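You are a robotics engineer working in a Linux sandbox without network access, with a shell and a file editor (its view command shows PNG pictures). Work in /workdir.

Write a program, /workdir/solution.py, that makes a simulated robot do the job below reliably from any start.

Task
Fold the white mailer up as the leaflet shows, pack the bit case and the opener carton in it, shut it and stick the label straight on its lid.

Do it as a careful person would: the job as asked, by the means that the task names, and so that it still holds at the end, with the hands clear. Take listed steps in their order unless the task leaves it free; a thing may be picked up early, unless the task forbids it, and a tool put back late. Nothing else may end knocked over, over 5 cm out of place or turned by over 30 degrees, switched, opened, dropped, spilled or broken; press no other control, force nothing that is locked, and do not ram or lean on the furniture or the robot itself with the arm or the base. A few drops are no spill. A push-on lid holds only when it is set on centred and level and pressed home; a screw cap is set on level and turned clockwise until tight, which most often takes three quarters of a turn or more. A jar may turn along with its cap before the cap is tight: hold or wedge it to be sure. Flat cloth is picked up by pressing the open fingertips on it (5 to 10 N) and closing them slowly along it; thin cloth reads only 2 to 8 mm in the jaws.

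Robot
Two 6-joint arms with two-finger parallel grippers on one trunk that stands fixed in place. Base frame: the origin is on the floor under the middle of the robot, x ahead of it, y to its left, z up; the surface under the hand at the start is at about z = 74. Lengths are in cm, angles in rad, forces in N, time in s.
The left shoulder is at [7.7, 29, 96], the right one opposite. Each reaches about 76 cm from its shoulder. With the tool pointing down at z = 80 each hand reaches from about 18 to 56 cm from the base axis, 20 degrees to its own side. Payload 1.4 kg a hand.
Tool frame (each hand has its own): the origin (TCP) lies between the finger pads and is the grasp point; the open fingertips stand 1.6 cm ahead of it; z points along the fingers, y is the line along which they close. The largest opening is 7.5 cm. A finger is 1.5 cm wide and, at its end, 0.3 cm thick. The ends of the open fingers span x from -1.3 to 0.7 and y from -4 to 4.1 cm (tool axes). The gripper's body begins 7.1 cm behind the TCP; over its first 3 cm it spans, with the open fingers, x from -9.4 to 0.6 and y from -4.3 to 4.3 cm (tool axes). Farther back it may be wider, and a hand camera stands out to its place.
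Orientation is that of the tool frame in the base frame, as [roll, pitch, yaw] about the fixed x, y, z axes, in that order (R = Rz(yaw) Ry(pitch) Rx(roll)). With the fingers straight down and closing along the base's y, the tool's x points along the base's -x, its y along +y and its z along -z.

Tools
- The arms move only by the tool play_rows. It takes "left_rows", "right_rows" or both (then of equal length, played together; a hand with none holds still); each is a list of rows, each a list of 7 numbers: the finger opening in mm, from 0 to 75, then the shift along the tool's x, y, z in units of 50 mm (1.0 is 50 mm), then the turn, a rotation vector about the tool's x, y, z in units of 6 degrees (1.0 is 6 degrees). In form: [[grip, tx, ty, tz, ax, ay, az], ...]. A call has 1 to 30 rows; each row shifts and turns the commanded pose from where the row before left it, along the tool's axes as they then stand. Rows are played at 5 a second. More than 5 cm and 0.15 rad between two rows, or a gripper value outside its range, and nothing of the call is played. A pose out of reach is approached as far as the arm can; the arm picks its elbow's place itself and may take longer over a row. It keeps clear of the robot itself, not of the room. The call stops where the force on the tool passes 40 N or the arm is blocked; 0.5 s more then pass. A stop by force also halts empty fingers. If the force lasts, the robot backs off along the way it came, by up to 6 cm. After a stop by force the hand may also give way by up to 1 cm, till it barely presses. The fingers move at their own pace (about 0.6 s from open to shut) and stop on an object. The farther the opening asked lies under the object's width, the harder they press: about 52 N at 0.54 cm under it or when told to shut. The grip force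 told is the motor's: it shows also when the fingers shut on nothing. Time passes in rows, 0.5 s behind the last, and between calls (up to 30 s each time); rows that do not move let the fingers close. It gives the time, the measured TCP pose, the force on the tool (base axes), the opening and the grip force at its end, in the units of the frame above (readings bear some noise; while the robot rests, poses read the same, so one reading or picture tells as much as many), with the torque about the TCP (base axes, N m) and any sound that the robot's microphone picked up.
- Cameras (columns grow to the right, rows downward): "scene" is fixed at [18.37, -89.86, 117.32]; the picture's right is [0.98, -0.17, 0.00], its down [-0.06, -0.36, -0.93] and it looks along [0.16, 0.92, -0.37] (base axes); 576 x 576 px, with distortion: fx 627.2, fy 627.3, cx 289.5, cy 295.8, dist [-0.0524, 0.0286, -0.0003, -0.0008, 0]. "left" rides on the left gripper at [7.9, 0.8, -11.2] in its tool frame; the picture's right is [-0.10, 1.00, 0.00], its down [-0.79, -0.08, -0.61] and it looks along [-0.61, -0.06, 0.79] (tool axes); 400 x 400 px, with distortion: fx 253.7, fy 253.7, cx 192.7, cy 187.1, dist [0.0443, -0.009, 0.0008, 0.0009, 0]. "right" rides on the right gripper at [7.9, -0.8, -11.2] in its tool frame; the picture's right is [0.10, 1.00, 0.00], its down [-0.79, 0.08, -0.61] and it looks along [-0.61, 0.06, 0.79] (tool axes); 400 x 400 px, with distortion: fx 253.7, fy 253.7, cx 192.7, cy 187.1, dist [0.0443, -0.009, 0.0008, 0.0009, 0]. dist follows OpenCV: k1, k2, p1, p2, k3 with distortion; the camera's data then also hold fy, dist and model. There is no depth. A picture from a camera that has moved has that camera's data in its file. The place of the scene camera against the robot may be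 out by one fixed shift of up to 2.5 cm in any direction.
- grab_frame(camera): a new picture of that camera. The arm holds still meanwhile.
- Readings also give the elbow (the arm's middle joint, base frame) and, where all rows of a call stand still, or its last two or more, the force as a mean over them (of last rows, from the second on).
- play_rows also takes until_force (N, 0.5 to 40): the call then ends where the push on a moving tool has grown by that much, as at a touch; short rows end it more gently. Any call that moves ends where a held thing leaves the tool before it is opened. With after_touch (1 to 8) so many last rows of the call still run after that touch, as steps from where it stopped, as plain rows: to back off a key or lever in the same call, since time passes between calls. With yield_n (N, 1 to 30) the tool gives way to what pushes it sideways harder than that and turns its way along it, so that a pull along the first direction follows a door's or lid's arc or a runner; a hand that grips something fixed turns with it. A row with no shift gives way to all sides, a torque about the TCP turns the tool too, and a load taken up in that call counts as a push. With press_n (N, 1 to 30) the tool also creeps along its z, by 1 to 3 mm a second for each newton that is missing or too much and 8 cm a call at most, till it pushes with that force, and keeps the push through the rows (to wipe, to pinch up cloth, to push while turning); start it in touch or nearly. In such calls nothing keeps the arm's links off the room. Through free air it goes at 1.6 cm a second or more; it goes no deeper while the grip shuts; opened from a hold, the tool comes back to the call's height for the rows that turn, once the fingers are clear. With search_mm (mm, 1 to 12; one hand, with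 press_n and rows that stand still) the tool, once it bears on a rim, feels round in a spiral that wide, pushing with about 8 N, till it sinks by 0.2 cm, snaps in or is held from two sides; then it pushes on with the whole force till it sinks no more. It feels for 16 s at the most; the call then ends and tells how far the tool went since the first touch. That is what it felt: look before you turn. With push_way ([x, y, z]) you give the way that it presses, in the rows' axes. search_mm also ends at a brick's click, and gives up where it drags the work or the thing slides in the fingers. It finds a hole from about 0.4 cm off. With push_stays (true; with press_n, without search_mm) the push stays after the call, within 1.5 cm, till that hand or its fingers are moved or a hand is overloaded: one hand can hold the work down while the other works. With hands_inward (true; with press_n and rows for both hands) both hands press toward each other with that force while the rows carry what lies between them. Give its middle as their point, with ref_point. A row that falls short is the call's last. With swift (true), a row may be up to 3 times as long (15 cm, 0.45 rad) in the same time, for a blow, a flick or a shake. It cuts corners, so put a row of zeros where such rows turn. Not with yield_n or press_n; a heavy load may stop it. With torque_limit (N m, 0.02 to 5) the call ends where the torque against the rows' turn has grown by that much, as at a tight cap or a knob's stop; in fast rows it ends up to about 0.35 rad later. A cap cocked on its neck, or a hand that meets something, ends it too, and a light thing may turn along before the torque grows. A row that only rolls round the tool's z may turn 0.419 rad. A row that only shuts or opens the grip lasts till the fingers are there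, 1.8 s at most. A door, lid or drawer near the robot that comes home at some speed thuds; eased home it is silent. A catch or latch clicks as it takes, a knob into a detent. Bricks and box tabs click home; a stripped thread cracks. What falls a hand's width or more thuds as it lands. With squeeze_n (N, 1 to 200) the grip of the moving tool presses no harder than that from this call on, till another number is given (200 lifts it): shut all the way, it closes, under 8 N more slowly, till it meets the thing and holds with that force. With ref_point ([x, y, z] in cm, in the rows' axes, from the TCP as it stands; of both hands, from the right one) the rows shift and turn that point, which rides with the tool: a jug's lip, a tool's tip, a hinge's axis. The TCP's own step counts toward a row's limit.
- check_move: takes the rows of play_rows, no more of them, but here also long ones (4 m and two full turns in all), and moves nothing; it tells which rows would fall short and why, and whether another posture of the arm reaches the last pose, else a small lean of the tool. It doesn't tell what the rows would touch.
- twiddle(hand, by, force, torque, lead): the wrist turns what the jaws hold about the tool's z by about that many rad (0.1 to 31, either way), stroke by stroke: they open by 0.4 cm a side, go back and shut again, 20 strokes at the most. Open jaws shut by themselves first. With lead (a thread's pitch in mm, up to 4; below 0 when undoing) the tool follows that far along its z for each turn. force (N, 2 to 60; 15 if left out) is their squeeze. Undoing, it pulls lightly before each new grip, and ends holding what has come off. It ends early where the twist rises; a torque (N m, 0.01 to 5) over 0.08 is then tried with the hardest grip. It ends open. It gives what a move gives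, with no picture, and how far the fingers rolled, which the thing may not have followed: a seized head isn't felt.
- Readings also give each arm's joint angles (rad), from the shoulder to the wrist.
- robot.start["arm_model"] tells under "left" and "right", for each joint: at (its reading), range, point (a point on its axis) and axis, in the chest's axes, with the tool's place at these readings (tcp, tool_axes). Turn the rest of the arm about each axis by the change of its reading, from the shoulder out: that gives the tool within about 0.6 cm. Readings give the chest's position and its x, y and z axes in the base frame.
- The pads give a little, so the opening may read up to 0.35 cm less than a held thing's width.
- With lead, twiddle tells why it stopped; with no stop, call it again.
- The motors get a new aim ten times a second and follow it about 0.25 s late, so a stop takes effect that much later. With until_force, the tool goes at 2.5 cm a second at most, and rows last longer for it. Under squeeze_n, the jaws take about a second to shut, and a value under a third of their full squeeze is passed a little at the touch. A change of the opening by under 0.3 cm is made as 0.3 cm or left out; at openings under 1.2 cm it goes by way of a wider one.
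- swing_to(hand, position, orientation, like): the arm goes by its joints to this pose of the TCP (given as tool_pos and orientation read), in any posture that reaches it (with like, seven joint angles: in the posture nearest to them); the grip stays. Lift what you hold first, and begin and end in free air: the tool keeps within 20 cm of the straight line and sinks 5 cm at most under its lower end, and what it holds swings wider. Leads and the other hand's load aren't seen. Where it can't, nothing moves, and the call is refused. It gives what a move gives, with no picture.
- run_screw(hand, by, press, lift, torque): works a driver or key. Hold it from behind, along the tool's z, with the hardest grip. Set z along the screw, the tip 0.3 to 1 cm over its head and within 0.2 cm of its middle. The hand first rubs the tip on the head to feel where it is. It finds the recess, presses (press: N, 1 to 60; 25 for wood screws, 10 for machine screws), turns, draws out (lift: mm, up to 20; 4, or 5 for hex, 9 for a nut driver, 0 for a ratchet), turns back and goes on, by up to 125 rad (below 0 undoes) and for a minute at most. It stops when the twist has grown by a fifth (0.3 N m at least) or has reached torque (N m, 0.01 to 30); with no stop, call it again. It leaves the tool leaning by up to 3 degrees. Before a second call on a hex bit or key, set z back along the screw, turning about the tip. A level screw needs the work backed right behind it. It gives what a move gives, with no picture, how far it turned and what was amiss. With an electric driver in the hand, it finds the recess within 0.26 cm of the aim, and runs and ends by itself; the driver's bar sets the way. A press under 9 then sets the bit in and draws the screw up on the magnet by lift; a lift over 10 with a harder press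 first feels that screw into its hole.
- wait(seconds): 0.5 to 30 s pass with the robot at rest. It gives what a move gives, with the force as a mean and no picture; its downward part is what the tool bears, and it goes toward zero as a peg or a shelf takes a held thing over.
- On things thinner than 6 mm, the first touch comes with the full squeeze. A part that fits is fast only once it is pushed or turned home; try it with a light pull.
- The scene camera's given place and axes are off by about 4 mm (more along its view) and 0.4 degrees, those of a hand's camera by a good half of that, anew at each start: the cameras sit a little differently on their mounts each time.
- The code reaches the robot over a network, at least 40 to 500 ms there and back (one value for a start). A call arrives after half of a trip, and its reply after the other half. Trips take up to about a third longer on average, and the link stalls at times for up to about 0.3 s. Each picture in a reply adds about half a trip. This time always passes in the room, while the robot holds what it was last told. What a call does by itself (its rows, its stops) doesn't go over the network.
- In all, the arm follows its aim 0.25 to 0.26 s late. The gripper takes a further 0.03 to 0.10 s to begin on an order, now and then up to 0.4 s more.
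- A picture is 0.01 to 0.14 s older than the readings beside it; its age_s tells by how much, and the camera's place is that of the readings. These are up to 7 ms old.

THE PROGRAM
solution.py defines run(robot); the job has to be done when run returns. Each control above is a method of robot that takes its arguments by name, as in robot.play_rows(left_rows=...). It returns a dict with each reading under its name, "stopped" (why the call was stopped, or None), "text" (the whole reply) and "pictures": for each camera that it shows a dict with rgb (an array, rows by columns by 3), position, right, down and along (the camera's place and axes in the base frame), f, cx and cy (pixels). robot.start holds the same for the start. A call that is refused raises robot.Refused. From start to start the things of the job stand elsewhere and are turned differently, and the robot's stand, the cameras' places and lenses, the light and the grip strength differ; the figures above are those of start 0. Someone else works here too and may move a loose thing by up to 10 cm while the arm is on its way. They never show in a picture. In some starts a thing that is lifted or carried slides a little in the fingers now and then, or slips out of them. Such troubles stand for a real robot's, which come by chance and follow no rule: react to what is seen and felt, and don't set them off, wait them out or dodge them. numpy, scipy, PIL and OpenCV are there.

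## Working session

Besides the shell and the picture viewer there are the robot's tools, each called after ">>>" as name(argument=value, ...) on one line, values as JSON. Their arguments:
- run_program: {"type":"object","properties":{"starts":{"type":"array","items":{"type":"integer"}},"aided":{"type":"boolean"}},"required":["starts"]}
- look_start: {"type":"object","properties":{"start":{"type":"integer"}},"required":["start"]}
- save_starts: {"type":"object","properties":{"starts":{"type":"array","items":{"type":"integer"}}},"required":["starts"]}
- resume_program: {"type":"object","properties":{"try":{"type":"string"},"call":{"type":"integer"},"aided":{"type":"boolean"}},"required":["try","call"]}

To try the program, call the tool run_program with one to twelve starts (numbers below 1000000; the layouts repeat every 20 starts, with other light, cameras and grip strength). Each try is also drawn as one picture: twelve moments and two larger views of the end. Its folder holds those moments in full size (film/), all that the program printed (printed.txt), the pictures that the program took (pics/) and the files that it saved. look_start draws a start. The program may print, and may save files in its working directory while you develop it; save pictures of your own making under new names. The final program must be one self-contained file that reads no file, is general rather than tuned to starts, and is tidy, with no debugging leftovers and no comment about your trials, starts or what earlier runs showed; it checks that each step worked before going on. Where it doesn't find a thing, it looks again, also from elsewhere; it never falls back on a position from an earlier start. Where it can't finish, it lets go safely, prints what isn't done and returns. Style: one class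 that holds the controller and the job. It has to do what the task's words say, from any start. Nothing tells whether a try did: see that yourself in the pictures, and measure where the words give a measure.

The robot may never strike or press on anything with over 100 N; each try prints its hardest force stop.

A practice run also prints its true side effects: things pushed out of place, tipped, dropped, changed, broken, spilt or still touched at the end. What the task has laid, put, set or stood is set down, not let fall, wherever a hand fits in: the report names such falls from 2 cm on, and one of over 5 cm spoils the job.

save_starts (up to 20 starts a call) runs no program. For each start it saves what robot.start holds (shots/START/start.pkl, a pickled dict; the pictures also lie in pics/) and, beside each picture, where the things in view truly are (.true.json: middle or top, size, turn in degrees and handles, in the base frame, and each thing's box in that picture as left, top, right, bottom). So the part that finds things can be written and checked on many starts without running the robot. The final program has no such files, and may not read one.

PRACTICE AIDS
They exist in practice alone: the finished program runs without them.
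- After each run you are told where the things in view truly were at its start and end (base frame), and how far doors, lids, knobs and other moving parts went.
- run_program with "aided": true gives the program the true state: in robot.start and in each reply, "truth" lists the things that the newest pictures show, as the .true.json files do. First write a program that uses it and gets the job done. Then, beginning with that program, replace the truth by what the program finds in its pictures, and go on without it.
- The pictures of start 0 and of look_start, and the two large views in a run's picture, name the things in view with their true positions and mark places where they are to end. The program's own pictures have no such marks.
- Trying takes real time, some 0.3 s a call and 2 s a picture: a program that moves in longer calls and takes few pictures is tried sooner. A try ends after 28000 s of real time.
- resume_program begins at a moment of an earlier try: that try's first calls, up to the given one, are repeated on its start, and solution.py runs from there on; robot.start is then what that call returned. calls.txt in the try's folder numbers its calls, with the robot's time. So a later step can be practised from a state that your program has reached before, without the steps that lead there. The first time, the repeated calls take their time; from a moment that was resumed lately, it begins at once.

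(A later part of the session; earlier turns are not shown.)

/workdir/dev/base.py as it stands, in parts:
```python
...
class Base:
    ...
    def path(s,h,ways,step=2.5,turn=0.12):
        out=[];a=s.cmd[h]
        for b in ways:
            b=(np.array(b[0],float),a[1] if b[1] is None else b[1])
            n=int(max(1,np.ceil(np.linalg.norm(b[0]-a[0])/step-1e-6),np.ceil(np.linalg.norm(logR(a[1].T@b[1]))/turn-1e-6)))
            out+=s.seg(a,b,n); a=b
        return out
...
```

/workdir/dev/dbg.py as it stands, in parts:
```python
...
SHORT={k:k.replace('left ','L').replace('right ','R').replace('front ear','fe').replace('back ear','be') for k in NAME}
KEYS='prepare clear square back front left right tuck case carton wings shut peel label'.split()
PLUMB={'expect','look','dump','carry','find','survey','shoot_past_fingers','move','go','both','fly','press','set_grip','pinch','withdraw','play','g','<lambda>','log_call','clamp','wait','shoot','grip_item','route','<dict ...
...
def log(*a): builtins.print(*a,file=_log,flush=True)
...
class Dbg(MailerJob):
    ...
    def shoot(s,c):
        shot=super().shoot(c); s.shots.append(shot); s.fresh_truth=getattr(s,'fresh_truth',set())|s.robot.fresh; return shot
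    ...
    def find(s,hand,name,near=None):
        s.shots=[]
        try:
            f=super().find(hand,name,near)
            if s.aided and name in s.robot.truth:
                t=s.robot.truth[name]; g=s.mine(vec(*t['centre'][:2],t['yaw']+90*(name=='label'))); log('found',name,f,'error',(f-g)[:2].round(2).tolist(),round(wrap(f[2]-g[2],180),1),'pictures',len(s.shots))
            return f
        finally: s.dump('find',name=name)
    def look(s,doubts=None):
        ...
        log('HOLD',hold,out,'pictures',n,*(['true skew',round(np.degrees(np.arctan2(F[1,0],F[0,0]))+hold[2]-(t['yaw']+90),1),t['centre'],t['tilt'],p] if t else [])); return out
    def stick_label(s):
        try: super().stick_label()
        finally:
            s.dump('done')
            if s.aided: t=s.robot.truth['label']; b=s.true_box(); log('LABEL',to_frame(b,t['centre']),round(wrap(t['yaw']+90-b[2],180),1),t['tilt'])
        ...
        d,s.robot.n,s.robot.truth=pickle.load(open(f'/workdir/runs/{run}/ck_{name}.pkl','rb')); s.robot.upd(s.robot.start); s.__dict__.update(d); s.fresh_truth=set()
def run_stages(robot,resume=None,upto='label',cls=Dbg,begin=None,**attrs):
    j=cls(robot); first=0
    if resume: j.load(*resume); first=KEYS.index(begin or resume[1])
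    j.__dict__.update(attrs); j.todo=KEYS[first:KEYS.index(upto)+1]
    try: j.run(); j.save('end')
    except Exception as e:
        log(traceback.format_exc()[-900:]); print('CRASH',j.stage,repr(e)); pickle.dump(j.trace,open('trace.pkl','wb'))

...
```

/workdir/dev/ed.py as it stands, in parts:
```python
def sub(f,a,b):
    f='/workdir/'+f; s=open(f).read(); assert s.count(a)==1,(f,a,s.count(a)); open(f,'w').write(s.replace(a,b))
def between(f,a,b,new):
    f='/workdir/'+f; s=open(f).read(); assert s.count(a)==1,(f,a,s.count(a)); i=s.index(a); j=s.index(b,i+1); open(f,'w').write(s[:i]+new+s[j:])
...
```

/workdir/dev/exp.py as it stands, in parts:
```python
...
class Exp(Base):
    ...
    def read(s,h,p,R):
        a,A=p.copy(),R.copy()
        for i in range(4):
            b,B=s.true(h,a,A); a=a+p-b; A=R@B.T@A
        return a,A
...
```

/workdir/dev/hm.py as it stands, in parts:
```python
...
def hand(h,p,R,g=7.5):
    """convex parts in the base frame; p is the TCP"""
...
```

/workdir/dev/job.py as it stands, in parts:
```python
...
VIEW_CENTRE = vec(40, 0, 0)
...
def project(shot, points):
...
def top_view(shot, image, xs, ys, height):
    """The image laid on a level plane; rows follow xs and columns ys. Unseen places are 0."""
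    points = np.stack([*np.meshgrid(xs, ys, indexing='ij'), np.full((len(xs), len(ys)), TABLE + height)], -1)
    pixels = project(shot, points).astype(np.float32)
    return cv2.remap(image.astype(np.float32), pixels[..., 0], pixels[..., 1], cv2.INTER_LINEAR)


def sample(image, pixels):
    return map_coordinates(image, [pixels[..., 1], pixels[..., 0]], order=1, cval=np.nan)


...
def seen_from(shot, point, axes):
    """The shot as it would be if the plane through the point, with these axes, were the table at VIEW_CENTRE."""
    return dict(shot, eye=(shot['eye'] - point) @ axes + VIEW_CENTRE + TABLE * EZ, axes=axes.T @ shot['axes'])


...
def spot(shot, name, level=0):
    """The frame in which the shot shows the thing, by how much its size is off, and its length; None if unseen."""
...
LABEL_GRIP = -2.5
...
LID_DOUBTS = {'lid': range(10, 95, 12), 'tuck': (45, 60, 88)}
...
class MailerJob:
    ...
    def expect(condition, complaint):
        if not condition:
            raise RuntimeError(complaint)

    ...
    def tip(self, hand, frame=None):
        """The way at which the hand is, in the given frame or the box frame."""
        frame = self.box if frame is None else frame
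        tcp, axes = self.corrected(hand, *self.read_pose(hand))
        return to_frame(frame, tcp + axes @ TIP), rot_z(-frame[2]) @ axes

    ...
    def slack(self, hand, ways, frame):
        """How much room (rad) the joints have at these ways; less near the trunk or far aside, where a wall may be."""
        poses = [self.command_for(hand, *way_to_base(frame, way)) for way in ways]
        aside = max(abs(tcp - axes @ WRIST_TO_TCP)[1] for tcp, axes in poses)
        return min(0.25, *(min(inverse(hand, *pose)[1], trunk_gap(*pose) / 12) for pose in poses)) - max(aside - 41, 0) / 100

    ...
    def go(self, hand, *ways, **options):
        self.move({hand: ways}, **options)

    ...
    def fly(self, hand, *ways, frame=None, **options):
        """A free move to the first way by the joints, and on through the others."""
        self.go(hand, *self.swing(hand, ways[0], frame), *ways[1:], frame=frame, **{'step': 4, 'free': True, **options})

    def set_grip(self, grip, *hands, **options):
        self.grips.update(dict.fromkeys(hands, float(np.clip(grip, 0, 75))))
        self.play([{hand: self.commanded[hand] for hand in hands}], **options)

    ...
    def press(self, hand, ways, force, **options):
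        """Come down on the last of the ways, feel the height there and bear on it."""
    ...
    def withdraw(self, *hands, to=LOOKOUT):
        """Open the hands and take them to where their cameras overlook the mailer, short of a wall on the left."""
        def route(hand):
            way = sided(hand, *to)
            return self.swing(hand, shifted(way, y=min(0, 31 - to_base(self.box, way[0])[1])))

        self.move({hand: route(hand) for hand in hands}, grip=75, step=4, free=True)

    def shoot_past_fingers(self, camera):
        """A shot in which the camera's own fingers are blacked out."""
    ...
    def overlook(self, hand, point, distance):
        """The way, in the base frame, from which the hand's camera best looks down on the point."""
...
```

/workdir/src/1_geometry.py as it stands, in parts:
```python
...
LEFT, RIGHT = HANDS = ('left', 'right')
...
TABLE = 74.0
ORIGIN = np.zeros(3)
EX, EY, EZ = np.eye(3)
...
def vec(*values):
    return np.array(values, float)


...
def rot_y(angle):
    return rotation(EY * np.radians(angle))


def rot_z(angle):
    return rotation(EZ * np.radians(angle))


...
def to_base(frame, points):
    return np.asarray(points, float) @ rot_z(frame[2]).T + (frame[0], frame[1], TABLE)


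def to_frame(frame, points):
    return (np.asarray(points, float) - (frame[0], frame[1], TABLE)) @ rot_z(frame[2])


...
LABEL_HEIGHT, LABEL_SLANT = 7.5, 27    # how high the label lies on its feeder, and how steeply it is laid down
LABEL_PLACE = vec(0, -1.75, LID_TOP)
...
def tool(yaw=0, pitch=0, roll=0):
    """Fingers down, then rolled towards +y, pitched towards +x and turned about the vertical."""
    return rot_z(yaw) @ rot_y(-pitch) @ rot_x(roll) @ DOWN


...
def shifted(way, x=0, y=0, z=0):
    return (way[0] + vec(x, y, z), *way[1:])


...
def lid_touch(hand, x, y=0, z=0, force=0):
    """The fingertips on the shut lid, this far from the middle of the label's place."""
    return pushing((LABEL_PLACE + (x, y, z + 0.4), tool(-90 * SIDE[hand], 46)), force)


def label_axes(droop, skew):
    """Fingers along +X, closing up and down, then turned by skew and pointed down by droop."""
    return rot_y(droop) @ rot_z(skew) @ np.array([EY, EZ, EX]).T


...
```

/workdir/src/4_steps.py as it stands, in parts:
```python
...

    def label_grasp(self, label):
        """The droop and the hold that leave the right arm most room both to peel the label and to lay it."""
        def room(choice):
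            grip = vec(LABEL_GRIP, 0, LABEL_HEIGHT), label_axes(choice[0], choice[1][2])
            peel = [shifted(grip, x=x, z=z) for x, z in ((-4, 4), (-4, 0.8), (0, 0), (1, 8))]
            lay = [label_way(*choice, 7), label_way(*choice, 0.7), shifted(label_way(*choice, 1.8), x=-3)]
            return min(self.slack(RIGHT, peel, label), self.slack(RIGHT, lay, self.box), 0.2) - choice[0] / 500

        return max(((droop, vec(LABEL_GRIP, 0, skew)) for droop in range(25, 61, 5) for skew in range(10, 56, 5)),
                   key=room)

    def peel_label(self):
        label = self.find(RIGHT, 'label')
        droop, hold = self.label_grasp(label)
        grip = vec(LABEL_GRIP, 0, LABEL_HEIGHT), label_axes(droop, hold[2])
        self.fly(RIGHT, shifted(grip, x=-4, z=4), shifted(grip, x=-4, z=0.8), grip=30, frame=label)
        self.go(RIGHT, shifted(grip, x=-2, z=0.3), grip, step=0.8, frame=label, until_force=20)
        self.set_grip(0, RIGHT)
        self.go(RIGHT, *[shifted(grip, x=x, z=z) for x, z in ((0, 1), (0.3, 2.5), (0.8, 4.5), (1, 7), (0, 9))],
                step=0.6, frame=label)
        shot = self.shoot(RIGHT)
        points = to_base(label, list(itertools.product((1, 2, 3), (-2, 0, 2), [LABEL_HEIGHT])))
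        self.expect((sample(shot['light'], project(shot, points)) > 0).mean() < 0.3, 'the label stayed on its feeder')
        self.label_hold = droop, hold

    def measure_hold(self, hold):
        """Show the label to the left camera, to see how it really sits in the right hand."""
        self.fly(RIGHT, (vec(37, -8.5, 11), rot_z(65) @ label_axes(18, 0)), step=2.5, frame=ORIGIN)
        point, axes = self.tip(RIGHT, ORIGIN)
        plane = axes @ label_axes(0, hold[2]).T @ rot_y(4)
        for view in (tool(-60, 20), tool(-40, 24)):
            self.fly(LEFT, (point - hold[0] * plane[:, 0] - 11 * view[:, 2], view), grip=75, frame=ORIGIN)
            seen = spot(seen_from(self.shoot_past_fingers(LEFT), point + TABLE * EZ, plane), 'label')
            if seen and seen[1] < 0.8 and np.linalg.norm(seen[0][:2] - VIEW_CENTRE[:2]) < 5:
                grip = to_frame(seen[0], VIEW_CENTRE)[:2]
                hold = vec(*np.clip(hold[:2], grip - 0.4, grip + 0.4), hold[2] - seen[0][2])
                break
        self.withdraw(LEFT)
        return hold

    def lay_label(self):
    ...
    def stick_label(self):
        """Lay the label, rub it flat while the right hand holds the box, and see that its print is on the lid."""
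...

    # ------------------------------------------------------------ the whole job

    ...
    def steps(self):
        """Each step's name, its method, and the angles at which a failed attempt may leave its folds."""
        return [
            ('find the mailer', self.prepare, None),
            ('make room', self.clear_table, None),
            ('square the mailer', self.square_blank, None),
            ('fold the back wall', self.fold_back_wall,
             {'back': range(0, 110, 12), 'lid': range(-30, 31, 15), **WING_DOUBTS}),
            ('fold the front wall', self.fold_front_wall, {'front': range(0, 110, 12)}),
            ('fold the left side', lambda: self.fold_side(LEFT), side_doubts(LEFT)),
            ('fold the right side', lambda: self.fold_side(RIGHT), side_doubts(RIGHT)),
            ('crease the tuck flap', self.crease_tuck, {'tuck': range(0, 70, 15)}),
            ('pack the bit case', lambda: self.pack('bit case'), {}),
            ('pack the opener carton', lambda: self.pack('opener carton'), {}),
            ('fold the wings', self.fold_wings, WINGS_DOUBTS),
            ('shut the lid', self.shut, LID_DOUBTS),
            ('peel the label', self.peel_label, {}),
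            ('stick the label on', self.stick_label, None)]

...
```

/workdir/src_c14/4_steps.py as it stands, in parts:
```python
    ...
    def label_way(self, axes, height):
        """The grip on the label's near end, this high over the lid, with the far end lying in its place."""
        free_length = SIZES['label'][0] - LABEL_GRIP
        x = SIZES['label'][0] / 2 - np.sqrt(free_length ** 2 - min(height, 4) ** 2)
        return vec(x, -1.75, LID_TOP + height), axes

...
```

```bash
cd /workdir/dev && python3 - <<'E'
from ed import *
between(S,'    def label_grasp','    # ------------------------------------------------------------ the whole job','''    def label_grasp(self, label):
        """The droop and the hold that leave the right arm most room both to peel the label and to lay it."""
        def room(choice):
            droop, hold = choice
            grip = vec(LABEL_GRIP, 0, LABEL_HEIGHT), label_axes(droop, hold[2])
            peel = [shifted(grip, x=x, z=z) for x, z in ((-4, 4), (-4, 0.8), (0, 0), (1, 8))]
            lay = [label_way(hold, 7), label_way(hold, 0.7), shifted(label_way(hold, 1.8), x=-3)]
            return min(self.slack(RIGHT, peel, label), self.slack(RIGHT, lay, self.box), 0.2) - droop / 500

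        return max(((droop, vec(LABEL_GRIP, 0, skew)) for droop in range(25, 61, 5) for skew in range(10, 36, 5)),
                   key=room)

    def peel_label(self):
        label = self.find(RIGHT, 'label')
        droop, hold = self.label_grasp(label)
        grip = vec(LABEL_GRIP, 0, LABEL_HEIGHT), label_axes(droop, hold[2])
        self.fly(RIGHT, shifted(grip, x=-4, z=4), shifted(grip, x=-4, z=0.8), grip=30, frame=label)
        self.go(RIGHT, shifted(grip, x=-2, z=0.3), grip, step=0.8, frame=label, until_force=20)
        self.set_grip(0, RIGHT)
        self.go(RIGHT, *[shifted(grip, x=x, z=z) for x, z in ((0, 1), (0.3, 2.5), (0.8, 4.5), (1, 7), (0, 9))],
                step=0.6, frame=label)
        shot = self.shoot(RIGHT)
        points = to_base(label, list(itertools.product((1, 2, 3), (-2, 0, 2), [LABEL_HEIGHT])))
        self.expect((sample(shot['light'], project(shot, points)) > 0).mean() < 0.3, 'the label stayed on its feeder')
        self.label_hold = hold

    def hold_up_label(self):
        self.fly(RIGHT, (vec(37, -8.5, 11), rot_z(65) @ label_axes(18, 0)), grip=0, step=2.5, frame=ORIGIN)

    def measure_hold(self, hold):
        """Show the label to the left camera, to see how it really sits in the right hand."""
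        self.hold_up_label()
        point, axes = self.tip(RIGHT, ORIGIN)
        plane = axes @ label_axes(0, hold[2]).T @ rot_y(4)
        for view in (tool(-60, 20), tool(-40, 24)):
            self.fly(LEFT, (point - hold[0] * plane[:, 0] - 11 * view[:, 2], view), grip=75, frame=ORIGIN)
            seen = spot(seen_from(self.shoot_past_fingers(LEFT), point + TABLE * EZ, plane), 'label')
            if seen and seen[1] < 0.8 and np.linalg.norm(seen[0][:2] - VIEW_CENTRE[:2]) < 5:
                grip = to_frame(seen[0], VIEW_CENTRE)[:2]
                hold = vec(*np.clip(hold[:2], grip - 0.4, grip + 0.4), hold[2] - seen[0][2])
                break
        self.withdraw(LEFT)
        return hold

    def label_on_lid(self):
        """Whether the left camera sees print at the label's place."""
        centre = to_base(self.box, LABEL_PLACE)
        self.fly(LEFT, self.overlook(LEFT, centre - TABLE * EZ, 12), grip=75, frame=ORIGIN)
        shot = seen_from(self.shoot(LEFT), centre, rot_z(self.box[2]))
        light = top_view(shot, shot['light'], VIEW_CENTRE[0] + np.arange(-4, 4, 0.1), np.arange(-3, 3, 0.1), 0)
        return (light < cv2.blur(light, (15, 15)) - 0.1).mean() > 0.04

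    def lay_label(self):
        """Lay the label down from its far end, hold that end down with the left hand and let go.

        The right fingers then shut again, so that they still have the label if it clings to them.
        """
        hold = self.measure_hold(self.label_hold)
        self.look()
        self.fly(RIGHT, label_way(hold, 8), step=2.5)
        self.go(RIGHT, *[label_way(hold, height) for height in np.linspace(3.5, 0.7, 5)], step=0.5)
        self.fly(LEFT, lid_touch(LEFT, 2.2, 9, 5), lid_touch(LEFT, 2.2, z=2), grip=0)
        self.go(LEFT, lid_touch(LEFT, 2.2), lid_touch(LEFT, 2.2, force=6), step=0.6)
        release = label_way(hold, 1.2)
        self.go(RIGHT, release, grip=12)
        self.go(RIGHT, shifted(release, x=-3, z=0.6), step=0.5, free=True)
        self.go(RIGHT, shifted(release, x=-3, z=4), free=True)
        self.hold_up_label()
        self.go(LEFT, lid_touch(LEFT, 2.2), lid_touch(LEFT, 2.2, z=4), free=True)
        self.expect(self.label_on_lid(), 'the label is not seen on the lid')

    def rub_label(self):
        """Rub the label flat while the right hand holds the box."""
        self.withdraw(*HANDS)
        self.look(LID_DOUBTS)
        self.press(RIGHT, [lid_touch(RIGHT, 0, -6, 4), lid_touch(RIGHT, 0, -5.4)], 13, grip=0)
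        self.fly(LEFT, lid_touch(LEFT, 3.2, 9, 5), lid_touch(LEFT, 3.2, z=2), grip=0)
        for y in (0, 1.8, -1.8):
            self.go(LEFT, *[lid_touch(LEFT, x, y, z, force) for x, z, force in (
                (3.2, 0.8, 0), (3.2, 0, 0), (3.2, 0, 4), (-3.6, 0, 4), (-3.6, 0, 0), (-3.6, 0.8, 0))], step=1)
        self.go(LEFT, lid_touch(LEFT, -3, z=3), lid_touch(LEFT, 0, 12, 8), free=True)
        self.go(RIGHT, lid_touch(RIGHT, 0, -5.4), lid_touch(RIGHT, 0, -6, 4), free=True)
        self.withdraw(*HANDS)
        self.look(LID_DOUBTS)
        self.expect(self.folds['lid'] > 82, 'the lid has come open')
        self.expect(self.label_on_lid(), 'the label is not seen on the lid')
        self.withdraw(LEFT)

''')
sub(S,"""            ('stick the label on', self.stick_label, None)]""","""            ('lay the label on the lid', self.lay_label, None),
            ('rub the label down', self.rub_label, None)]""")
s=open('dbg.py').read()
s=s.replace("shut peel label'.split()","shut peel label rub'.split()").replace("upto='label'","upto='rub'")
s=s.replace("""    def stick_label(s):
        try: super().stick_label()
""","""    def label_grasp(s,label):
        out=super().label_grasp(label); log('GRASP',out); return out
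    def label_on_lid(s):
        try: return super().label_on_lid()
""")
open('dbg.py','w').write(s)
E
cd /workdir && ./build.sh && sed -i "s/\\\\|^HOLD/\\\\|^HOLD\\\\|^GRASP/" sum.sh && cat sum.sh && W=200 ./lg.sh 128 87 front left | head -50;  sed -n '/def raise_front_wall/,/def fold_ears/p' src/4_steps.py
```

```text
#!/bin/bash
# sum.sh RUN : stages, failures and label result for every start of a run
for d in /workdir/runs/$1_start*; do echo "## ${d##*/}: $(grep '^==' $d/log.txt | awk '{printf "%s:%s ",$2,$4}')"; grep -h '^!!!!\|^LABEL\|^HOLD\|^GRASP\|leant\|thud\|Traceback' $d/log.txt | cut -c1-${W:-190} | head -${N:-12}; done
== front call 159
160 [305] take_lid:1343 L[7.1 6.5 12.2] e[0 0 -0.2] F[-7 1 0] o4.99 
161 [307] take_lid:1344 L[7 6.6 12.1] e[-0.1 0.1 -0.3] F[-3 0 0] o0.21 | back 95 lid -24 Lwing 5 box[-0.2  0.1 -0.9]
162 [310] raise_front_wall:1415 R[-9.7 -5.1 5.5] e[-0.2 -0.1 0.1] F[1 -1 2] o7.5 
163 [311] raise_front_wall:1416 R[-9.6 -5.1 3.3] e[-0.1 -0.1 0.1] F[0 -1 3] o7.5 
164 [314] raise_front_wall:1417 L[7 6.6 18.7] e[-0.1 0.1 -0.4] F[-1 0 -2] o0.21 | back 81 box[ 0.3  0.1 -0.8]t16
165 [315] raise_front_wall:1418 R[-6.8 -5.1 3.5] e[-0.1 -0.1 -0.1] F[0 0 3] o7.5 | box[ 0.4  0.1 -0.9]t16
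166 [317] raise_front_wall:1419 L[7.3 6.6 13.2] e[0.3 0.1 0.1] F[0 -1 1] o0.21 | back 101 lid -27 box[ 0.8  0.1 -0.3]t2
167 [319] raise_front_wall:1421 R[-7.2 -5.1 3 ] e[-0.1 -0.1 -0.2] F[-1 1 3] o4.99 | back 105 box[ 1.1  0.2 -0.3]t4
168 [320] raise_front_wall:1421 R[-7.5 -5.1 2.5] e[-0.1 -0.1 -0.3] F[0 0 2] o2.5 | back 108 lid -29 box[ 1.3  0.1 -0.3]t6
169 [322] raise_front_wall:1421 R[-7.3 -4.6 3.2] e[0.5 0.4 0.7] F[0 0 4] o0.26 | front 42 back 98 lid -26 box[ 1   0.7 -0.3]t1
170 [323] raise_front_wall:1423 L[7.1 6.8 12.5] e[0.1 0.3 -0.1] F[0 0 1] o4.51 | front 39 back 93 Lwing 11 box[ 1   0.7 -0.3]t2
171 [326] raise_front_wall:1424 R[-4.3 -4.8 3.8] e[1.1 0.2 0.4] F[-2 0 20] o0.26 | front 86 box[1.3 0.7 0.1]
172 [328] raise_front_wall:1425 L[7 15.6 14.9] e[-0.1 0.1 -0.4] F[0 0 -3] o4.51 
173 [331] raise_front_wall:1427 L[-0.9 21 15.1] e[0.1 0 0.1] F[4 0 1] o7.5 
176 LOOK raise_front_wall:1429 [40.2 5.1 11.4] front90 w0.02 291/334 ERR [0 0 0.4] front+4
177 [336] fold_front_wall:1436 L[2.3 5.7 3 ] e[-0.3 0.2 -0.1] F[-3 2 2] o0.0 | box[ 0   0  -0.4]
178 [337] fold_front_wall:1437 L[2.5 5.6 2.1] e[-0.1 0.1 0 ] F[-4 2 2] o0.0 
179 [338] fold_front_wall:1437 L[2.7 5.4 0.5] e[0.1 -0.1 0.2] F[-5 4 9] o0.0 | back 90
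180 [340] fold_front_wall:1437 L[2.3 5.7 0 ] e[-0.3 0.2 -0.5] F[-3 3 28] o0.0 
181 [342] fold_front_wall:1439 R[-5.3 -5.1 4 ] e[0.2 -0.1 0.1] F[-4 -4 0] o0.26 | front 88
182 [343] fold_front_wall:1440 R[-5.5 -5.3 3.9] e[0 -0.3 0 ] F[-2 -1 1] o1.96 | front 77
183 [345] fold_front_wall:1441 R[-6.9 -5.2 4.2] e[-0.1 -0.2 -0.2] F[3 3 -3] o1.96 | front 60
184 [346] fold_front_wall:1442 R[-9.4 -5 6.9] e[0 0 -0.2] F[4 2 -2] o1.96 | front 50
185 [348] fold_front_wall:1443 R[-9.8 -5.6 2.4] e[0.1 -0.1 0.2] F[-1 -1 0] o0.0 
186 [352] fold_front_wall:1444 R[-4 -6.8 1 ] e[-3 -1.3 -1.6] F[-10 -1 18] o0.0 | front 136 Lfe -3 Rfe -3
187 [359] fold_front_wall:1446 
188 [363] fold_front_wall:1447 R[-7.6 -5.4 4.7] e[-0.1 0.1 0 ] F[4 2 -3] o0.0 | front 80 back 88 Lfe -1 Rfe -1 box[ 0.5 -0.2  2.1]
189 [364] fold_front_wall:1449 R[-7.7 -4.5 8.2] e[-0.1 0 -0.1] F[0 1 -3] o0.0 
190 [366] take_front_wall:1455 R[-5 -4.5 8.9] e[0.1 0 0.3] F[-4 -2 0] o0.0 
191 [368] take_front_wall:1456 R[-4.9 -4.5 8.9] e[0.2 0 0.3] F[0 0 -1] o3.49 
192 [370] take_front_wall:1457 R[-5.4 -4.6 3.3] e[-0.1 -0.1 0 ] F[0 0 2] o3.49 
193 [371] take_front_wall:1458 R[-4.7 -4.4 3.3] e[0.6 0.1 0 ] F[-1 0 0] o0.23 | front 90 box[ 0.3 -0.1  0.9]
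194 [373] take_front_wall:1459 R[-4.9 -4.5 3.1] e[0.4 0 -0.2] F[2 1 11] o0.23 
195 [377] fold_front_wall:1451 L[1.1 15.5 12.7] e[0.5 0 0.1] F[3 -2 -1] o0.0 
== left call 195
    def raise_front_wall(self):
        """Lift the blank by its lid to get a finger under the front wall, and turn that wall upright."""
        back = self.folds['back']
        lid = back + self.folds['lid'] + 5

        def held(lift):
            return shifted(lid_pinch(back, lid), z=lift)

        def wall(angle, force=0, radius=3.3):
            return front_pinch(angle, force, radius, pitch=26, y=-5)

        def scoop(x, z, angle=44):
            return vec(x, -5, z) + 3.75 * slope(90 - angle), wall(angle)[1]

        self.take_lid(held(0))
        if (np.abs(self.box - FIRST_PLACE) > (2.2, 4, 8)).any():
            self.drag_blank(held(0), ORIGIN)
            self.go(LEFT, held(0))
        self.fly(RIGHT, (vec(-9, -9, 12), wall(70)[1]), scoop(-12.4, 3, 52), grip=75, step=2.5)
        self.go(RIGHT, scoop(-12.4, 0.9, 52))
        self.go(LEFT, held(3), held(6.8), step=1.5)
        self.go(RIGHT, scoop(-9.3, 0.9), step=1)
        self.go(LEFT, held(0.8), step=1.2)
        for grip in (50, 25, 0):
            self.go(RIGHT, blend(wall(44)[:2], scoop(-9.3, 0.9), grip / 75), grip=grip)
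        self.expect(self.holds(RIGHT), 'the right hand missed the front wall')
        self.go(LEFT, held(0.3), grip=45)
        self.go(RIGHT, wall(50, 6), *[wall(angle, 10) for angle in (60, 75, 90)], step=1.5)
        self.go(LEFT, shifted(held(0), y=9, z=3), free=True)
        self.folds['front'] = 87
        self.withdraw(LEFT)
        self.box[0] += 1.5
        self.look()

    def fold_front_wall(self):
        """Overbend the front wall while the left hand holds the floor down, and keep hold of that wall."""
        if self.folds['front'] < 38:
            self.raise_front_wall()
        hold = vec(2.6, 5.5, 0.65), tool(-90, 32, 8)
        self.fly(LEFT, shifted(hold, -2.6, 9.5, 9.5), shifted(hold, z=2.5), grip=0, step=2.5)
        self.press(LEFT, [hold], 23)
        if self.holds(RIGHT):
            self.go(RIGHT, front_pinch(88, 0, 3.8, 26, -5))
            self.set_grip(20, RIGHT)
            self.go(RIGHT, front_pinch(72, 0, 4.5, 26, -5), free=True)
        self.go(RIGHT, front_pinch(60, 0, 8, 26, -5), free=True)
        self.go(RIGHT, front_push(30, radius=7.5), front_push(30), grip=0, free=True)
        self.go(RIGHT, *[front_push(angle) for angle in np.linspace(50, 138, 9)],
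                front_push(146, 14), front_push(156, 27), step=1.5)
        self.wait(6)
        self.go(RIGHT, *[front_push(angle) for angle in np.linspace(142, 72, 8)])
        self.folds.update({'front': 92, 'left front ear': -38, 'right front ear': -38})
        self.go(RIGHT, front_pinch(75, radius=8.5), free=True)
        self.take_front_wall()
        self.go(LEFT, shifted(hold, z=1), shifted(hold, -1.6, 0.5, 8.5), shifted(hold, -2, 10, 12), free=True)

    def take_front_wall(self):
        angle = self.folds['front']
        self.fly(RIGHT, front_pinch(angle, radius=8.5), step=2.5)
        self.set_grip(35, RIGHT)
        self.go(RIGHT, front_pinch(angle), step=1.5)
        self.pinch(RIGHT, 'the front wall')
        self.go(RIGHT, front_pinch(92, 10))

    # ------------------------------------------------------------ side walls

    def fold_ears(self, hand):
```

```bash
cd /workdir && cat > solution.py <<'E'
import sys; sys.path.insert(0,'/workdir/dev')
from dbg import run_stages
def run(robot): run_stages(robot)
E
```

```text
(no output)
```

>>> run_program(starts=[100,105,106,108,109,110,111,112,113,114,117,118], aided=true)

```text
start 100: the program ran to its end; ended at 808 s after 512 calls; force stops 0; side effects: none; picture: runs/130_start100/film.png
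truly, at the start (base frame, cm): white mailer middle [29.2, -3.4, 74.1], turned -81.0 degrees; bit case middle [27.1, 31.7, 74.9], turned 56.0 degrees; white mailer inside top [29.6, -3.3, 74.3], turned -81.0 degrees; opener carton middle [38.4, 27.7, 74.9], turned 87.0 degrees; label middle [36.3, -43.3, 81.5], turned -115.0 degrees; white mailer left wall top middle [26.8, 12.4, 74.1], turned to 0.0 degrees (shut 90.0, open 0.0); white mailer left inner wall middle [26.3, 15.8, 74.1], turned to 0.0 degrees (shut 90.0, open 0.0); white mailer right wall top middle [31.6, -19.2, 74.1], turned to 0.0 degrees (shut 90.0, open 0.0); white mailer right outer wall middle [31.0, -15.8, 74.1], turned to -0.0 degrees (shut 90.0, open 0.0); white mailer left outer wall middle [27.3, 9.0, 74.1], turned to -0.0 degrees (shut 90.0, open 0.0); white mailer right inner wall middle [32.1, -22.6, 74.1], turned to 0.0 degrees (shut 90.0, open 0.0); white mailer right back ear middle [39.2, -13.4, 74.1], turned to 0.0 degrees (shut 90.0, open 0.0); white mailer left back ear middle [35.8, 9.1, 74.1], turned to 0.0 degrees (shut 90.0, open 0.0); white mailer right front ear middle [22.6, -15.9, 74.1], turned to -0.0 degrees (shut 90.0, open 0.0); white mailer left front ear middle [19.2, 6.6, 74.1], turned to -0.0 degrees (shut 90.0, open 0.0); white mailer right lid wing middle [47.5, -11.3, 74.1], turned to 0.0 degrees (shut 90.0, open 0.0)
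truly, at the end (base frame, cm): white mailer middle [38.5, 9.8, 74.1], turned -75.0 degrees; label middle [39.3, 8.1, 80.4], turned -76.0 degrees; white mailer right wall top middle [40.8, 1.0, 80.5], turned to 79.6 degrees (shut 90.0, open 0.0); white mailer left wall top middle [36.2, 18.5, 80.5], turned to 78.3 degrees (shut 90.0, open 0.0); white mailer left outer wall middle [36.1, 18.8, 77.3], turned to 89.7 degrees (shut 90.0, open 0.0); white mailer right outer wall middle [40.9, 0.7, 77.3], turned to 89.6 degrees (shut 90.0, open 0.0); white mailer left inner wall middle [36.3, 18.1, 77.5], turned to 100.9 degrees (shut 90.0, open 0.0); white mailer right inner wall middle [40.7, 1.4, 77.5], turned to 99.6 degrees (shut 90.0, open 0.0); white mailer right lid wing middle [40.6, 2.0, 77.9], turned to 94.7 degrees (shut 90.0, open 0.0); white mailer left lid wing middle [36.6, 17.4, 77.9], turned to 97.8 degrees (shut 90.0, open 0.0); white mailer lid middle [38.5, 9.8, 80.2], turned to 91.3 degrees (shut 90.0, open 0.0); white mailer tuck flap middle [33.5, 8.4, 77.2], turned to 88.3 degrees (shut 90.0, open 0.0); white mailer front wall middle [33.2, 8.4, 77.3], turned to 89.1 degrees (shut 90.0, open 0.0); white mailer back wall middle [43.7, 11.1, 77.3], turned to 91.2 degrees (shut 90.0, open 0.0); white mailer leaflet middle [69.3, -0.8, 87.3], turned -84.0 degrees; label feeder middle [40.2, -45.1, 77.7], turned -115.0 degrees
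truly, parts that move: white mailer left wall top turns from 90 (shut) to 0 (open) degrees: 0 at the start, 0 to 80.6 on the way, 78.3 at the end; white mailer left inner wall turns from 90 (shut) to 0 (open) degrees: 0 at the start, 0 to 119 on the way, 100.9 at the end; white mailer right wall top turns from 90 (shut) to 0 (open) degrees: 0 at the start, 0 to 87.7 on the way, 79.6 at the end; white mailer right outer wall turns from 90 (shut) to 0 (open) degrees: -0 at the start, -0 to 90.4 on the way, 89.6 at the end; white mailer left outer wall turns from 90 (shut) to 0 (open) degrees: -0 at the start, -0 to 90.4 on the way, 89.7 at the end; white mailer right inner wall turns from 90 (shut) to 0 (open) degrees: 0 at the start, 0 to 117.6 on the way, 99.6 at the end; white mailer right back ear turns from 90 (shut) to 0 (open) degrees: 0 at the start, -74.4 to 146.7 on the way, 89.5 at the end; white mailer left back ear turns from 90 (shut) to 0 (open) degrees: 0 at the start, -74.4 to 145.3 on the way, 89.5 at the end
Trying to make room: the opener carton slipped from the fingers.
Trying to pack the opener carton: the opener carton has moved.

start 105: the program ran to its end; ended at 1182 s after 602 calls; force stops 1, the hardest at 43 N; side effects: none; picture: runs/130_start105/film.png
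truly, at the start (base frame, cm): white mailer middle [28.5, -4.8, 74.1], turned -89.0 degrees; bit case middle [30.5, 33.0, 74.9], turned 9.0 degrees; white mailer inside top [28.9, -4.8, 74.3], turned -89.0 degrees; opener carton middle [42.2, 26.2, 74.9], turned 65.0 degrees; label middle [39.0, -30.0, 81.5], turned -103.0 degrees; white mailer right outer wall middle [28.7, -17.3, 74.1], turned to -0.0 degrees (shut 90.0, open 0.0); white mailer right back ear middle [37.1, -16.0, 74.1], turned to 0.0 degrees (shut 90.0, open 0.0); white mailer right wall top middle [28.8, -20.8, 74.1], turned to 0.0 degrees (shut 90.0, open 0.0); white mailer left inner wall middle [28.2, 14.6, 74.1], turned to 0.0 degrees (shut 90.0, open 0.0); white mailer back wall middle [37.1, -4.6, 74.1], turned to -0.0 degrees (shut 90.0, open 0.0); white mailer right front ear middle [20.3, -16.3, 74.1], turned to -0.0 degrees (shut 90.0, open 0.0); white mailer right inner wall middle [28.8, -24.2, 74.1], turned to 0.0 degrees (shut 90.0, open 0.0); white mailer left wall top middle [28.3, 11.2, 74.1], turned to 0.0 degrees (shut 90.0, open 0.0); white mailer left back ear middle [36.8, 6.7, 74.1], turned to 0.0 degrees (shut 90.0, open 0.0); white mailer front wall middle [20.0, -4.9, 74.1], turned to 0.0 degrees (shut 90.0, open 0.0); white mailer left outer wall middle [28.3, 7.7, 74.1], turned to -0.0 degrees (shut 90.0, open 0.0)
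truly, at the end (base frame, cm): white mailer middle [38.9, 9.3, 74.1], turned -80.0 degrees; label middle [39.2, 7.2, 80.4], turned -81.0 degrees; white mailer left wall top middle [37.3, 18.1, 80.5], turned to 77.4 degrees (shut 90.0, open 0.0); white mailer right wall top middle [40.5, 0.4, 80.5], turned to 81.6 degrees (shut 90.0, open 0.0); white mailer left outer wall middle [37.2, 18.5, 77.3], turned to 89.7 degrees (shut 90.0, open 0.0); white mailer right outer wall middle [40.6, 0.1, 77.3], turned to 89.6 degrees (shut 90.0, open 0.0); white mailer left front ear middle [34.2, 17.6, 77.2], turned to 89.5 degrees (shut 90.0, open 0.0); white mailer left inner wall middle [37.3, 17.8, 77.5], turned to 101.8 degrees (shut 90.0, open 0.0); white mailer right inner wall middle [40.5, 0.8, 77.5], turned to 97.7 degrees (shut 90.0, open 0.0); white mailer left lid wing middle [37.7, 17.0, 77.9], turned to 98.6 degrees (shut 90.0, open 0.0); white mailer right lid wing middle [40.6, 1.4, 77.9], turned to 94.2 degrees (shut 90.0, open 0.0); label feeder middle [43.2, -30.9, 77.7], turned -103.0 degrees; white mailer lid middle [39.1, 9.3, 80.2], turned to 92.7 degrees (shut 90.0, open 0.0); white mailer tuck flap middle [33.9, 8.4, 77.2], turned to 86.7 degrees (shut 90.0, open 0.0); white mailer front wall middle [33.5, 8.3, 77.3], turned to 88.1 degrees (shut 90.0, open 0.0); white mailer back wall middle [44.2, 10.3, 77.3], turned to 89.8 degrees (shut 90.0, open 0.0)
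truly, parts that move: white mailer right outer wall turns from 90 (shut) to 0 (open) degrees: -0 at the start, -0 to 90.4 on the way, 89.6 at the end; white mailer right back ear turns from 90 (shut) to 0 (open) degrees: 0 at the start, -76.1 to 146.7 on the way, 89.5 at the end; white mailer right wall top turns from 90 (shut) to 0 (open) degrees: 0 at the start, 0 to 89.6 on the way, 81.6 at the end; white mailer left inner wall turns from 90 (shut) to 0 (open) degrees: 0 at the start, 0 to 119.3 on the way, 101.8 at the end; white mailer back wall turns from 90 (shut) to 0 (open) degrees: -0 at the start, -0 to 162.1 on the way, 89.8 at the end; white mailer right front ear turns from 90 (shut) to 0 (open) degrees: -0 at the start, -57.7 to 142.8 on the way, 89.5 at the end; white mailer right inner wall turns from 90 (shut) to 0 (open) degrees: 0 at the start, 0 to 111.1 on the way, 97.7 at the end; white mailer left wall top turns from 90 (shut) to 0 (open) degrees: 0 at the start, 0 to 79.8 on the way, 77.4 at the end
Trying to fold the left side: the finger did not get under the side flap.
Trying to fold the left side: the finger did not get under the side flap.
Trying to fold the left side: the mailer does not come down on the table.
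Trying to fold the left side: a move was stopped (stopped in row 2 (left hand): the force on the tool passed its limit at 43 N (the readings are from after the stop); the commanded pose is now the measured one).

start 106: the program ran to its end; ended at 771 s after 453 calls; force stops 0; side effects: none; picture: runs/130_start106/film.png
truly, at the start (base frame, cm): white mailer middle [41.3, 2.1, 74.1], turned -99.0 degrees; bit case middle [46.5, 39.4, 74.9], turned 10.0 degrees; white mailer inside top [41.7, 2.0, 74.3], turned -99.0 degrees; opener carton middle [61.0, 43.5, 74.9], turned -23.0 degrees; label middle [52.9, -28.0, 81.5], turned -86.0 degrees; white mailer left front ear middle [34.7, 14.6, 74.1], turned to -0.0 degrees (shut 90.0, open 0.0); white mailer left inner wall middle [44.2, 21.3, 74.1], turned to 0.0 degrees (shut 90.0, open 0.0); white mailer left wall top middle [43.7, 17.9, 74.1], turned to 0.0 degrees (shut 90.0, open 0.0); white mailer left outer wall middle [43.1, 14.4, 74.1], turned to -0.0 degrees (shut 90.0, open 0.0); white mailer front wall middle [32.9, 3.3, 74.1], turned to 0.0 degrees (shut 90.0, open 0.0); white mailer left back ear middle [51.3, 12.1, 74.1], turned to 0.0 degrees (shut 90.0, open 0.0); white mailer right inner wall middle [38.4, -17.1, 74.1], turned to 0.0 degrees (shut 90.0, open 0.0); white mailer back wall middle [49.8, 0.8, 74.1], turned to -0.0 degrees (shut 90.0, open 0.0); white mailer right wall top middle [38.9, -13.7, 74.1], turned to 0.0 degrees (shut 90.0, open 0.0); label feeder middle [57.2, -27.7, 77.7], turned -86.0 degrees; white mailer left lid wing middle [59.6, 10.0, 74.1], turned to 0.0 degrees (shut 90.0, open 0.0)
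truly, at the end (base frame, cm): white mailer middle [38.6, 9.3, 74.1], turned -81.0 degrees; label middle [38.9, 7.5, 80.4], turned -82.0 degrees; white mailer right wall top middle [40.1, 0.4, 80.5], turned to 79.6 degrees (shut 90.0, open 0.0); white mailer left wall top middle [37.2, 18.2, 80.5], turned to 78.8 degrees (shut 90.0, open 0.0); white mailer right outer wall middle [40.1, 0.1, 77.3], turned to 89.6 degrees (shut 90.0, open 0.0); white mailer right inner wall middle [40.0, 0.8, 77.5], turned to 99.7 degrees (shut 90.0, open 0.0); white mailer left outer wall middle [37.2, 18.6, 77.3], turned to 89.7 degrees (shut 90.0, open 0.0); white mailer right lid wing middle [40.1, 1.6, 77.9], turned to 97.7 degrees (shut 90.0, open 0.0); white mailer left inner wall middle [37.3, 17.9, 77.5], turned to 100.5 degrees (shut 90.0, open 0.0); white mailer left lid wing middle [37.5, 17.3, 77.9], turned to 94.7 degrees (shut 90.0, open 0.0); white mailer lid middle [38.7, 9.3, 80.2], turned to 91.8 degrees (shut 90.0, open 0.0); white mailer tuck flap middle [33.6, 8.5, 77.2], turned to 87.7 degrees (shut 90.0, open 0.0); white mailer front wall middle [33.3, 8.5, 77.3], turned to 89.7 degrees (shut 90.0, open 0.0); label feeder middle [57.2, -27.7, 77.7], turned -86.0 degrees; white mailer back wall middle [43.9, 10.2, 77.3], turned to 90.7 degrees (shut 90.0, open 0.0)
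truly, parts that move: white mailer left front ear turns from 90 (shut) to 0 (open) degrees: -0 at the start, -69.3 to 141.2 on the way, 89.5 at the end; white mailer left inner wall turns from 90 (shut) to 0 (open) degrees: 0 at the start, 0 to 117.4 on the way, 100.5 at the end; white mailer left wall top turns from 90 (shut) to 0 (open) degrees: 0 at the start, 0 to 80.4 on the way, 78.8 at the end; white mailer left outer wall turns from 90 (shut) to 0 (open) degrees: -0 at the start, -0 to 90.4 on the way, 89.7 at the end; white mailer front wall turns from 90 (shut) to 0 (open) degrees: 0 at the start, -0.2 to 158.3 on the way, 89.7 at the end; white mailer left back ear turns from 90 (shut) to 0 (open) degrees: 0 at the start, -77.2 to 145.2 on the way, 89.5 at the end; white mailer right inner wall turns from 90 (shut) to 0 (open) degrees: 0 at the start, 0 to 117 on the way, 99.7 at the end; white mailer back wall turns from 90 (shut) to 0 (open) degrees: -0 at the start, -0 to 162.6 on the way, 90.7 at the end

start 108: the program ran to its end; ended at 833 s after 479 calls; force stops 0; side effects: none; picture: runs/130_start108/film.png
truly, at the start (base frame, cm): white mailer middle [32.5, -19.2, 74.1], turned -97.0 degrees; bit case middle [27.9, 25.7, 74.9], turned 101.0 degrees; white mailer inside top [32.9, -19.3, 74.3], turned -97.0 degrees; opener carton middle [44.0, 16.5, 74.9], turned -174.0 degrees; label middle [36.6, -44.3, 81.5], turned -97.0 degrees; white mailer left inner wall middle [34.8, 0.0, 74.1], turned to 0.0 degrees (shut 90.0, open 0.0); white mailer left front ear middle [25.5, -6.9, 74.1], turned to -0.0 degrees (shut 90.0, open 0.0); white mailer left wall top middle [34.4, -3.4, 74.1], turned to 0.0 degrees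 (shut 90.0, open 0.0); white mailer left outer wall middle [34.0, -6.8, 74.1], turned to -0.0 degrees (shut 90.0, open 0.0); white mailer right outer wall middle [31.0, -31.6, 74.1], turned to -0.0 degrees (shut 90.0, open 0.0); white mailer right front ear middle [22.8, -29.5, 74.1], turned to -0.0 degrees (shut 90.0, open 0.0); white mailer right wall top middle [30.6, -35.1, 74.1], turned to 0.0 degrees (shut 90.0, open 0.0); white mailer left back ear middle [42.2, -8.9, 74.1], turned to 0.0 degrees (shut 90.0, open 0.0); white mailer front wall middle [24.1, -18.2, 74.1], turned to 0.0 degrees (shut 90.0, open 0.0); white mailer right inner wall middle [30.2, -38.5, 74.1], turned to 0.0 degrees (shut 90.0, open 0.0); white mailer right back ear middle [39.5, -31.5, 74.1], turned to 0.0 degrees (shut 90.0, open 0.0)
truly, at the end (base frame, cm): white mailer middle [37.9, 9.8, 74.1], turned -81.0 degrees; label middle [38.0, 8.2, 80.4], turned -81.0 degrees; white mailer right wall top middle [39.3, 0.9, 80.5], turned to 79.7 degrees (shut 90.0, open 0.0); white mailer left wall top middle [36.4, 18.7, 80.5], turned to 79.0 degrees (shut 90.0, open 0.0); white mailer right outer wall middle [39.4, 0.6, 77.3], turned to 89.6 degrees (shut 90.0, open 0.0); white mailer left outer wall middle [36.4, 19.0, 77.3], turned to 89.7 degrees (shut 90.0, open 0.0); white mailer right inner wall middle [39.2, 1.3, 77.5], turned to 99.5 degrees (shut 90.0, open 0.0); white mailer right lid wing middle [39.2, 2.0, 77.9], turned to 95.7 degrees (shut 90.0, open 0.0); white mailer left front ear middle [33.4, 18.2, 77.2], turned to 89.5 degrees (shut 90.0, open 0.0); white mailer left inner wall middle [36.5, 18.3, 77.5], turned to 100.3 degrees (shut 90.0, open 0.0); white mailer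 left lid wing middle [36.7, 17.6, 77.9], turned to 97.5 degrees (shut 90.0, open 0.0); white mailer lid middle [37.9, 9.8, 80.2], turned to 91.3 degrees (shut 90.0, open 0.0); white mailer tuck flap middle [32.8, 9.0, 77.2], turned to 88.3 degrees (shut 90.0, open 0.0); white mailer front wall middle [32.5, 8.9, 77.3], turned to 89.1 degrees (shut 90.0, open 0.0); white mailer back wall middle [43.1, 10.7, 77.3], turned to 91.2 degrees (shut 90.0, open 0.0); white mailer leaflet middle [71.3, -17.9, 87.3], turned -82.0 degrees
truly, parts that move: white mailer left inner wall turns from 90 (shut) to 0 (open) degrees: 0 at the start, 0 to 118.8 on the way, 100.3 at the end; white mailer left front ear turns from 90 (shut) to 0 (open) degrees: -0 at the start, -70.2 to 142.4 on the way, 89.5 at the end; white mailer left wall top turns from 90 (shut) to 0 (open) degrees: 0 at the start, -0.2 to 81 on the way, 79 at the end; white mailer left outer wall turns from 90 (shut) to 0 (open) degrees: -0 at the start, -0 to 90.4 on the way, 89.7 at the end; white mailer right outer wall turns from 90 (shut) to 0 (open) degrees: -0 at the start, -0 to 90.4 on the way, 89.6 at the end; white mailer right front ear turns from 90 (shut) to 0 (open) degrees: -0 at the start, -70.2 to 143.6 on the way, 89.5 at the end; white mailer right wall top turns from 90 (shut) to 0 (open) degrees: 0 at the start, 0 to 89.4 on the way, 79.7 at the end; white mailer left back ear turns from 90 (shut) to 0 (open) degrees: 0 at the start, -74.9 to 151.1 on the way, 89.5 at the end

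start 109: the program ran to its end; ended at 877 s after 484 calls; force stops 0; side effects: none; picture: runs/130_start109/film.png
truly, at the start (base frame, cm): white mailer middle [33.1, -10.9, 74.1], turned -72.0 degrees; bit case middle [36.1, 20.3, 74.9], turned 162.0 degrees; white mailer inside top [33.5, -10.7, 74.3], turned -72.0 degrees; opener carton middle [46.6, 31.9, 74.9], turned 83.0 degrees; label middle [41.4, -47.6, 81.5], turned -55.0 degrees; white mailer left inner wall middle [27.1, 7.6, 74.1], turned to 0.0 degrees (shut 90.0, open 0.0); white mailer left wall top middle [28.1, 4.3, 74.1], turned to 0.0 degrees (shut 90.0, open 0.0); white mailer left outer wall middle [29.2, 1.0, 74.1], turned to -0.0 degrees (shut 90.0, open 0.0); white mailer left front ear middle [21.6, -2.7, 74.1], turned to -0.0 degrees (shut 90.0, open 0.0); white mailer left back ear middle [37.6, 2.6, 74.1], turned to 0.0 degrees (shut 90.0, open 0.0); white mailer right outer wall middle [37.1, -22.7, 74.1], turned to -0.0 degrees (shut 90.0, open 0.0); white mailer right front ear middle [28.7, -24.3, 74.1], turned to -0.0 degrees (shut 90.0, open 0.0); white mailer right wall top middle [38.2, -26.0, 74.1], turned to 0.0 degrees (shut 90.0, open 0.0); white mailer right inner wall middle [39.2, -29.3, 74.1], turned to 0.0 degrees (shut 90.0, open 0.0); white mailer front wall middle [25.1, -13.5, 74.1], turned to 0.0 degrees (shut 90.0, open 0.0); white mailer right back ear middle [44.7, -19.0, 74.1], turned to 0.0 degrees (shut 90.0, open 0.0)
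truly, at the end (base frame, cm): label middle [39.2, 8.1, 80.4], turned -77.0 degrees; white mailer left wall top middle [36.3, 18.4, 80.5], turned to 78.8 degrees (shut 90.0, open 0.0); white mailer right wall top middle [40.6, 0.9, 80.5], turned to 82.3 degrees (shut 90.0, open 0.0); white mailer left outer wall middle [36.3, 18.7, 77.3], turned to 89.7 degrees (shut 90.0, open 0.0); white mailer right outer wall middle [40.7, 0.6, 77.3], turned to 89.6 degrees (shut 90.0, open 0.0); white mailer left inner wall middle [36.4, 18.0, 77.5], turned to 100.4 degrees (shut 90.0, open 0.0); white mailer right front ear middle [37.6, 0.2, 77.2], turned to 89.5 degrees (shut 90.0, open 0.0); white mailer right inner wall middle [40.5, 1.3, 77.4], turned to 97.0 degrees (shut 90.0, open 0.0); white mailer right lid wing middle [40.6, 1.8, 77.9], turned to 92.2 degrees (shut 90.0, open 0.0); white mailer lid middle [38.5, 9.7, 80.2], turned to 91.6 degrees (shut 90.0, open 0.0); white mailer tuck flap middle [33.5, 8.4, 77.2], turned to 87.9 degrees (shut 90.0, open 0.0); white mailer front wall middle [33.2, 8.4, 77.3], turned to 88.5 degrees (shut 90.0, open 0.0); white mailer back wall middle [43.7, 10.9, 77.3], turned to 90.9 degrees (shut 90.0, open 0.0); white mailer leaflet middle [75.7, -20.8, 87.3], turned -85.0 degrees; label feeder middle [44.9, -45.2, 77.7], turned -55.0 degrees
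truly, parts that move: white mailer left inner wall turns from 90 (shut) to 0 (open) degrees: 0 at the start, 0 to 110.4 on the way, 100.4 at the end; white mailer left wall top turns from 90 (shut) to 0 (open) degrees: 0 at the start, 0 to 80.8 on the way, 78.8 at the end; white mailer left outer wall turns from 90 (shut) to 0 (open) degrees: -0 at the start, -0 to 90.4 on the way, 89.7 at the end; white mailer left front ear turns from 90 (shut) to 0 (open) degrees: -0 at the start, -69.5 to 138.5 on the way, 89.5 at the end; white mailer left back ear turns from 90 (shut) to 0 (open) degrees: 0 at the start, -77.7 to 146.4 on the way, 89.5 at the end; white mailer right outer wall turns from 90 (shut) to 0 (open) degrees: -0 at the start, -0 to 90.4 on the way, 89.6 at the end; white mailer right front ear turns from 90 (shut) to 0 (open) degrees: -0 at the start, -69.5 to 143.4 on the way, 89.5 at the end; white mailer right wall top turns from 90 (shut) to 0 (open) degrees: 0 at the start, 0 to 90.3 on the way, 82.3 at the end

start 110: the program ran to its end; ended at 806 s after 447 calls; force stops 0; side effects: none; picture: runs/130_start110/film.png
truly, at the start (base frame, cm): white mailer middle [27.8, -0.1, 74.1], turned -93.0 degrees; bit case middle [35.3, 36.3, 74.9], turned 27.0 degrees; white mailer inside top [28.2, -0.1, 74.3], turned -93.0 degrees; opener carton middle [41.3, 25.1, 74.9], turned -177.0 degrees; label middle [36.4, -41.9, 81.5], turned -75.0 degrees; white mailer left inner wall middle [28.8, 19.3, 74.1], turned to 0.0 degrees (shut 90.0, open 0.0); white mailer left wall top middle [28.6, 15.9, 74.1], turned to 0.0 degrees (shut 90.0, open 0.0); white mailer right back ear middle [35.7, -11.9, 74.1], turned to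 0.0 degrees (shut 90.0, open 0.0); white mailer right outer wall middle [27.2, -12.6, 74.1], turned to -0.0 degrees (shut 90.0, open 0.0); white mailer left back ear middle [36.8, 10.9, 74.1], turned to 0.0 degrees (shut 90.0, open 0.0); white mailer right wall top middle [27.1, -16.1, 74.1], turned to 0.0 degrees (shut 90.0, open 0.0); white mailer right inner wall middle [26.9, -19.5, 74.1], turned to 0.0 degrees (shut 90.0, open 0.0); white mailer left outer wall middle [28.4, 12.4, 74.1], turned to -0.0 degrees (shut 90.0, open 0.0); white mailer left lid wing middle [45.3, 9.6, 74.1], turned to 0.0 degrees (shut 90.0, open 0.0); white mailer back wall middle [36.4, -0.5, 74.1], turned to -0.0 degrees (shut 90.0, open 0.0); white mailer right front ear middle [18.9, -11.1, 74.1], turned to -0.0 degrees (shut 90.0, open 0.0)
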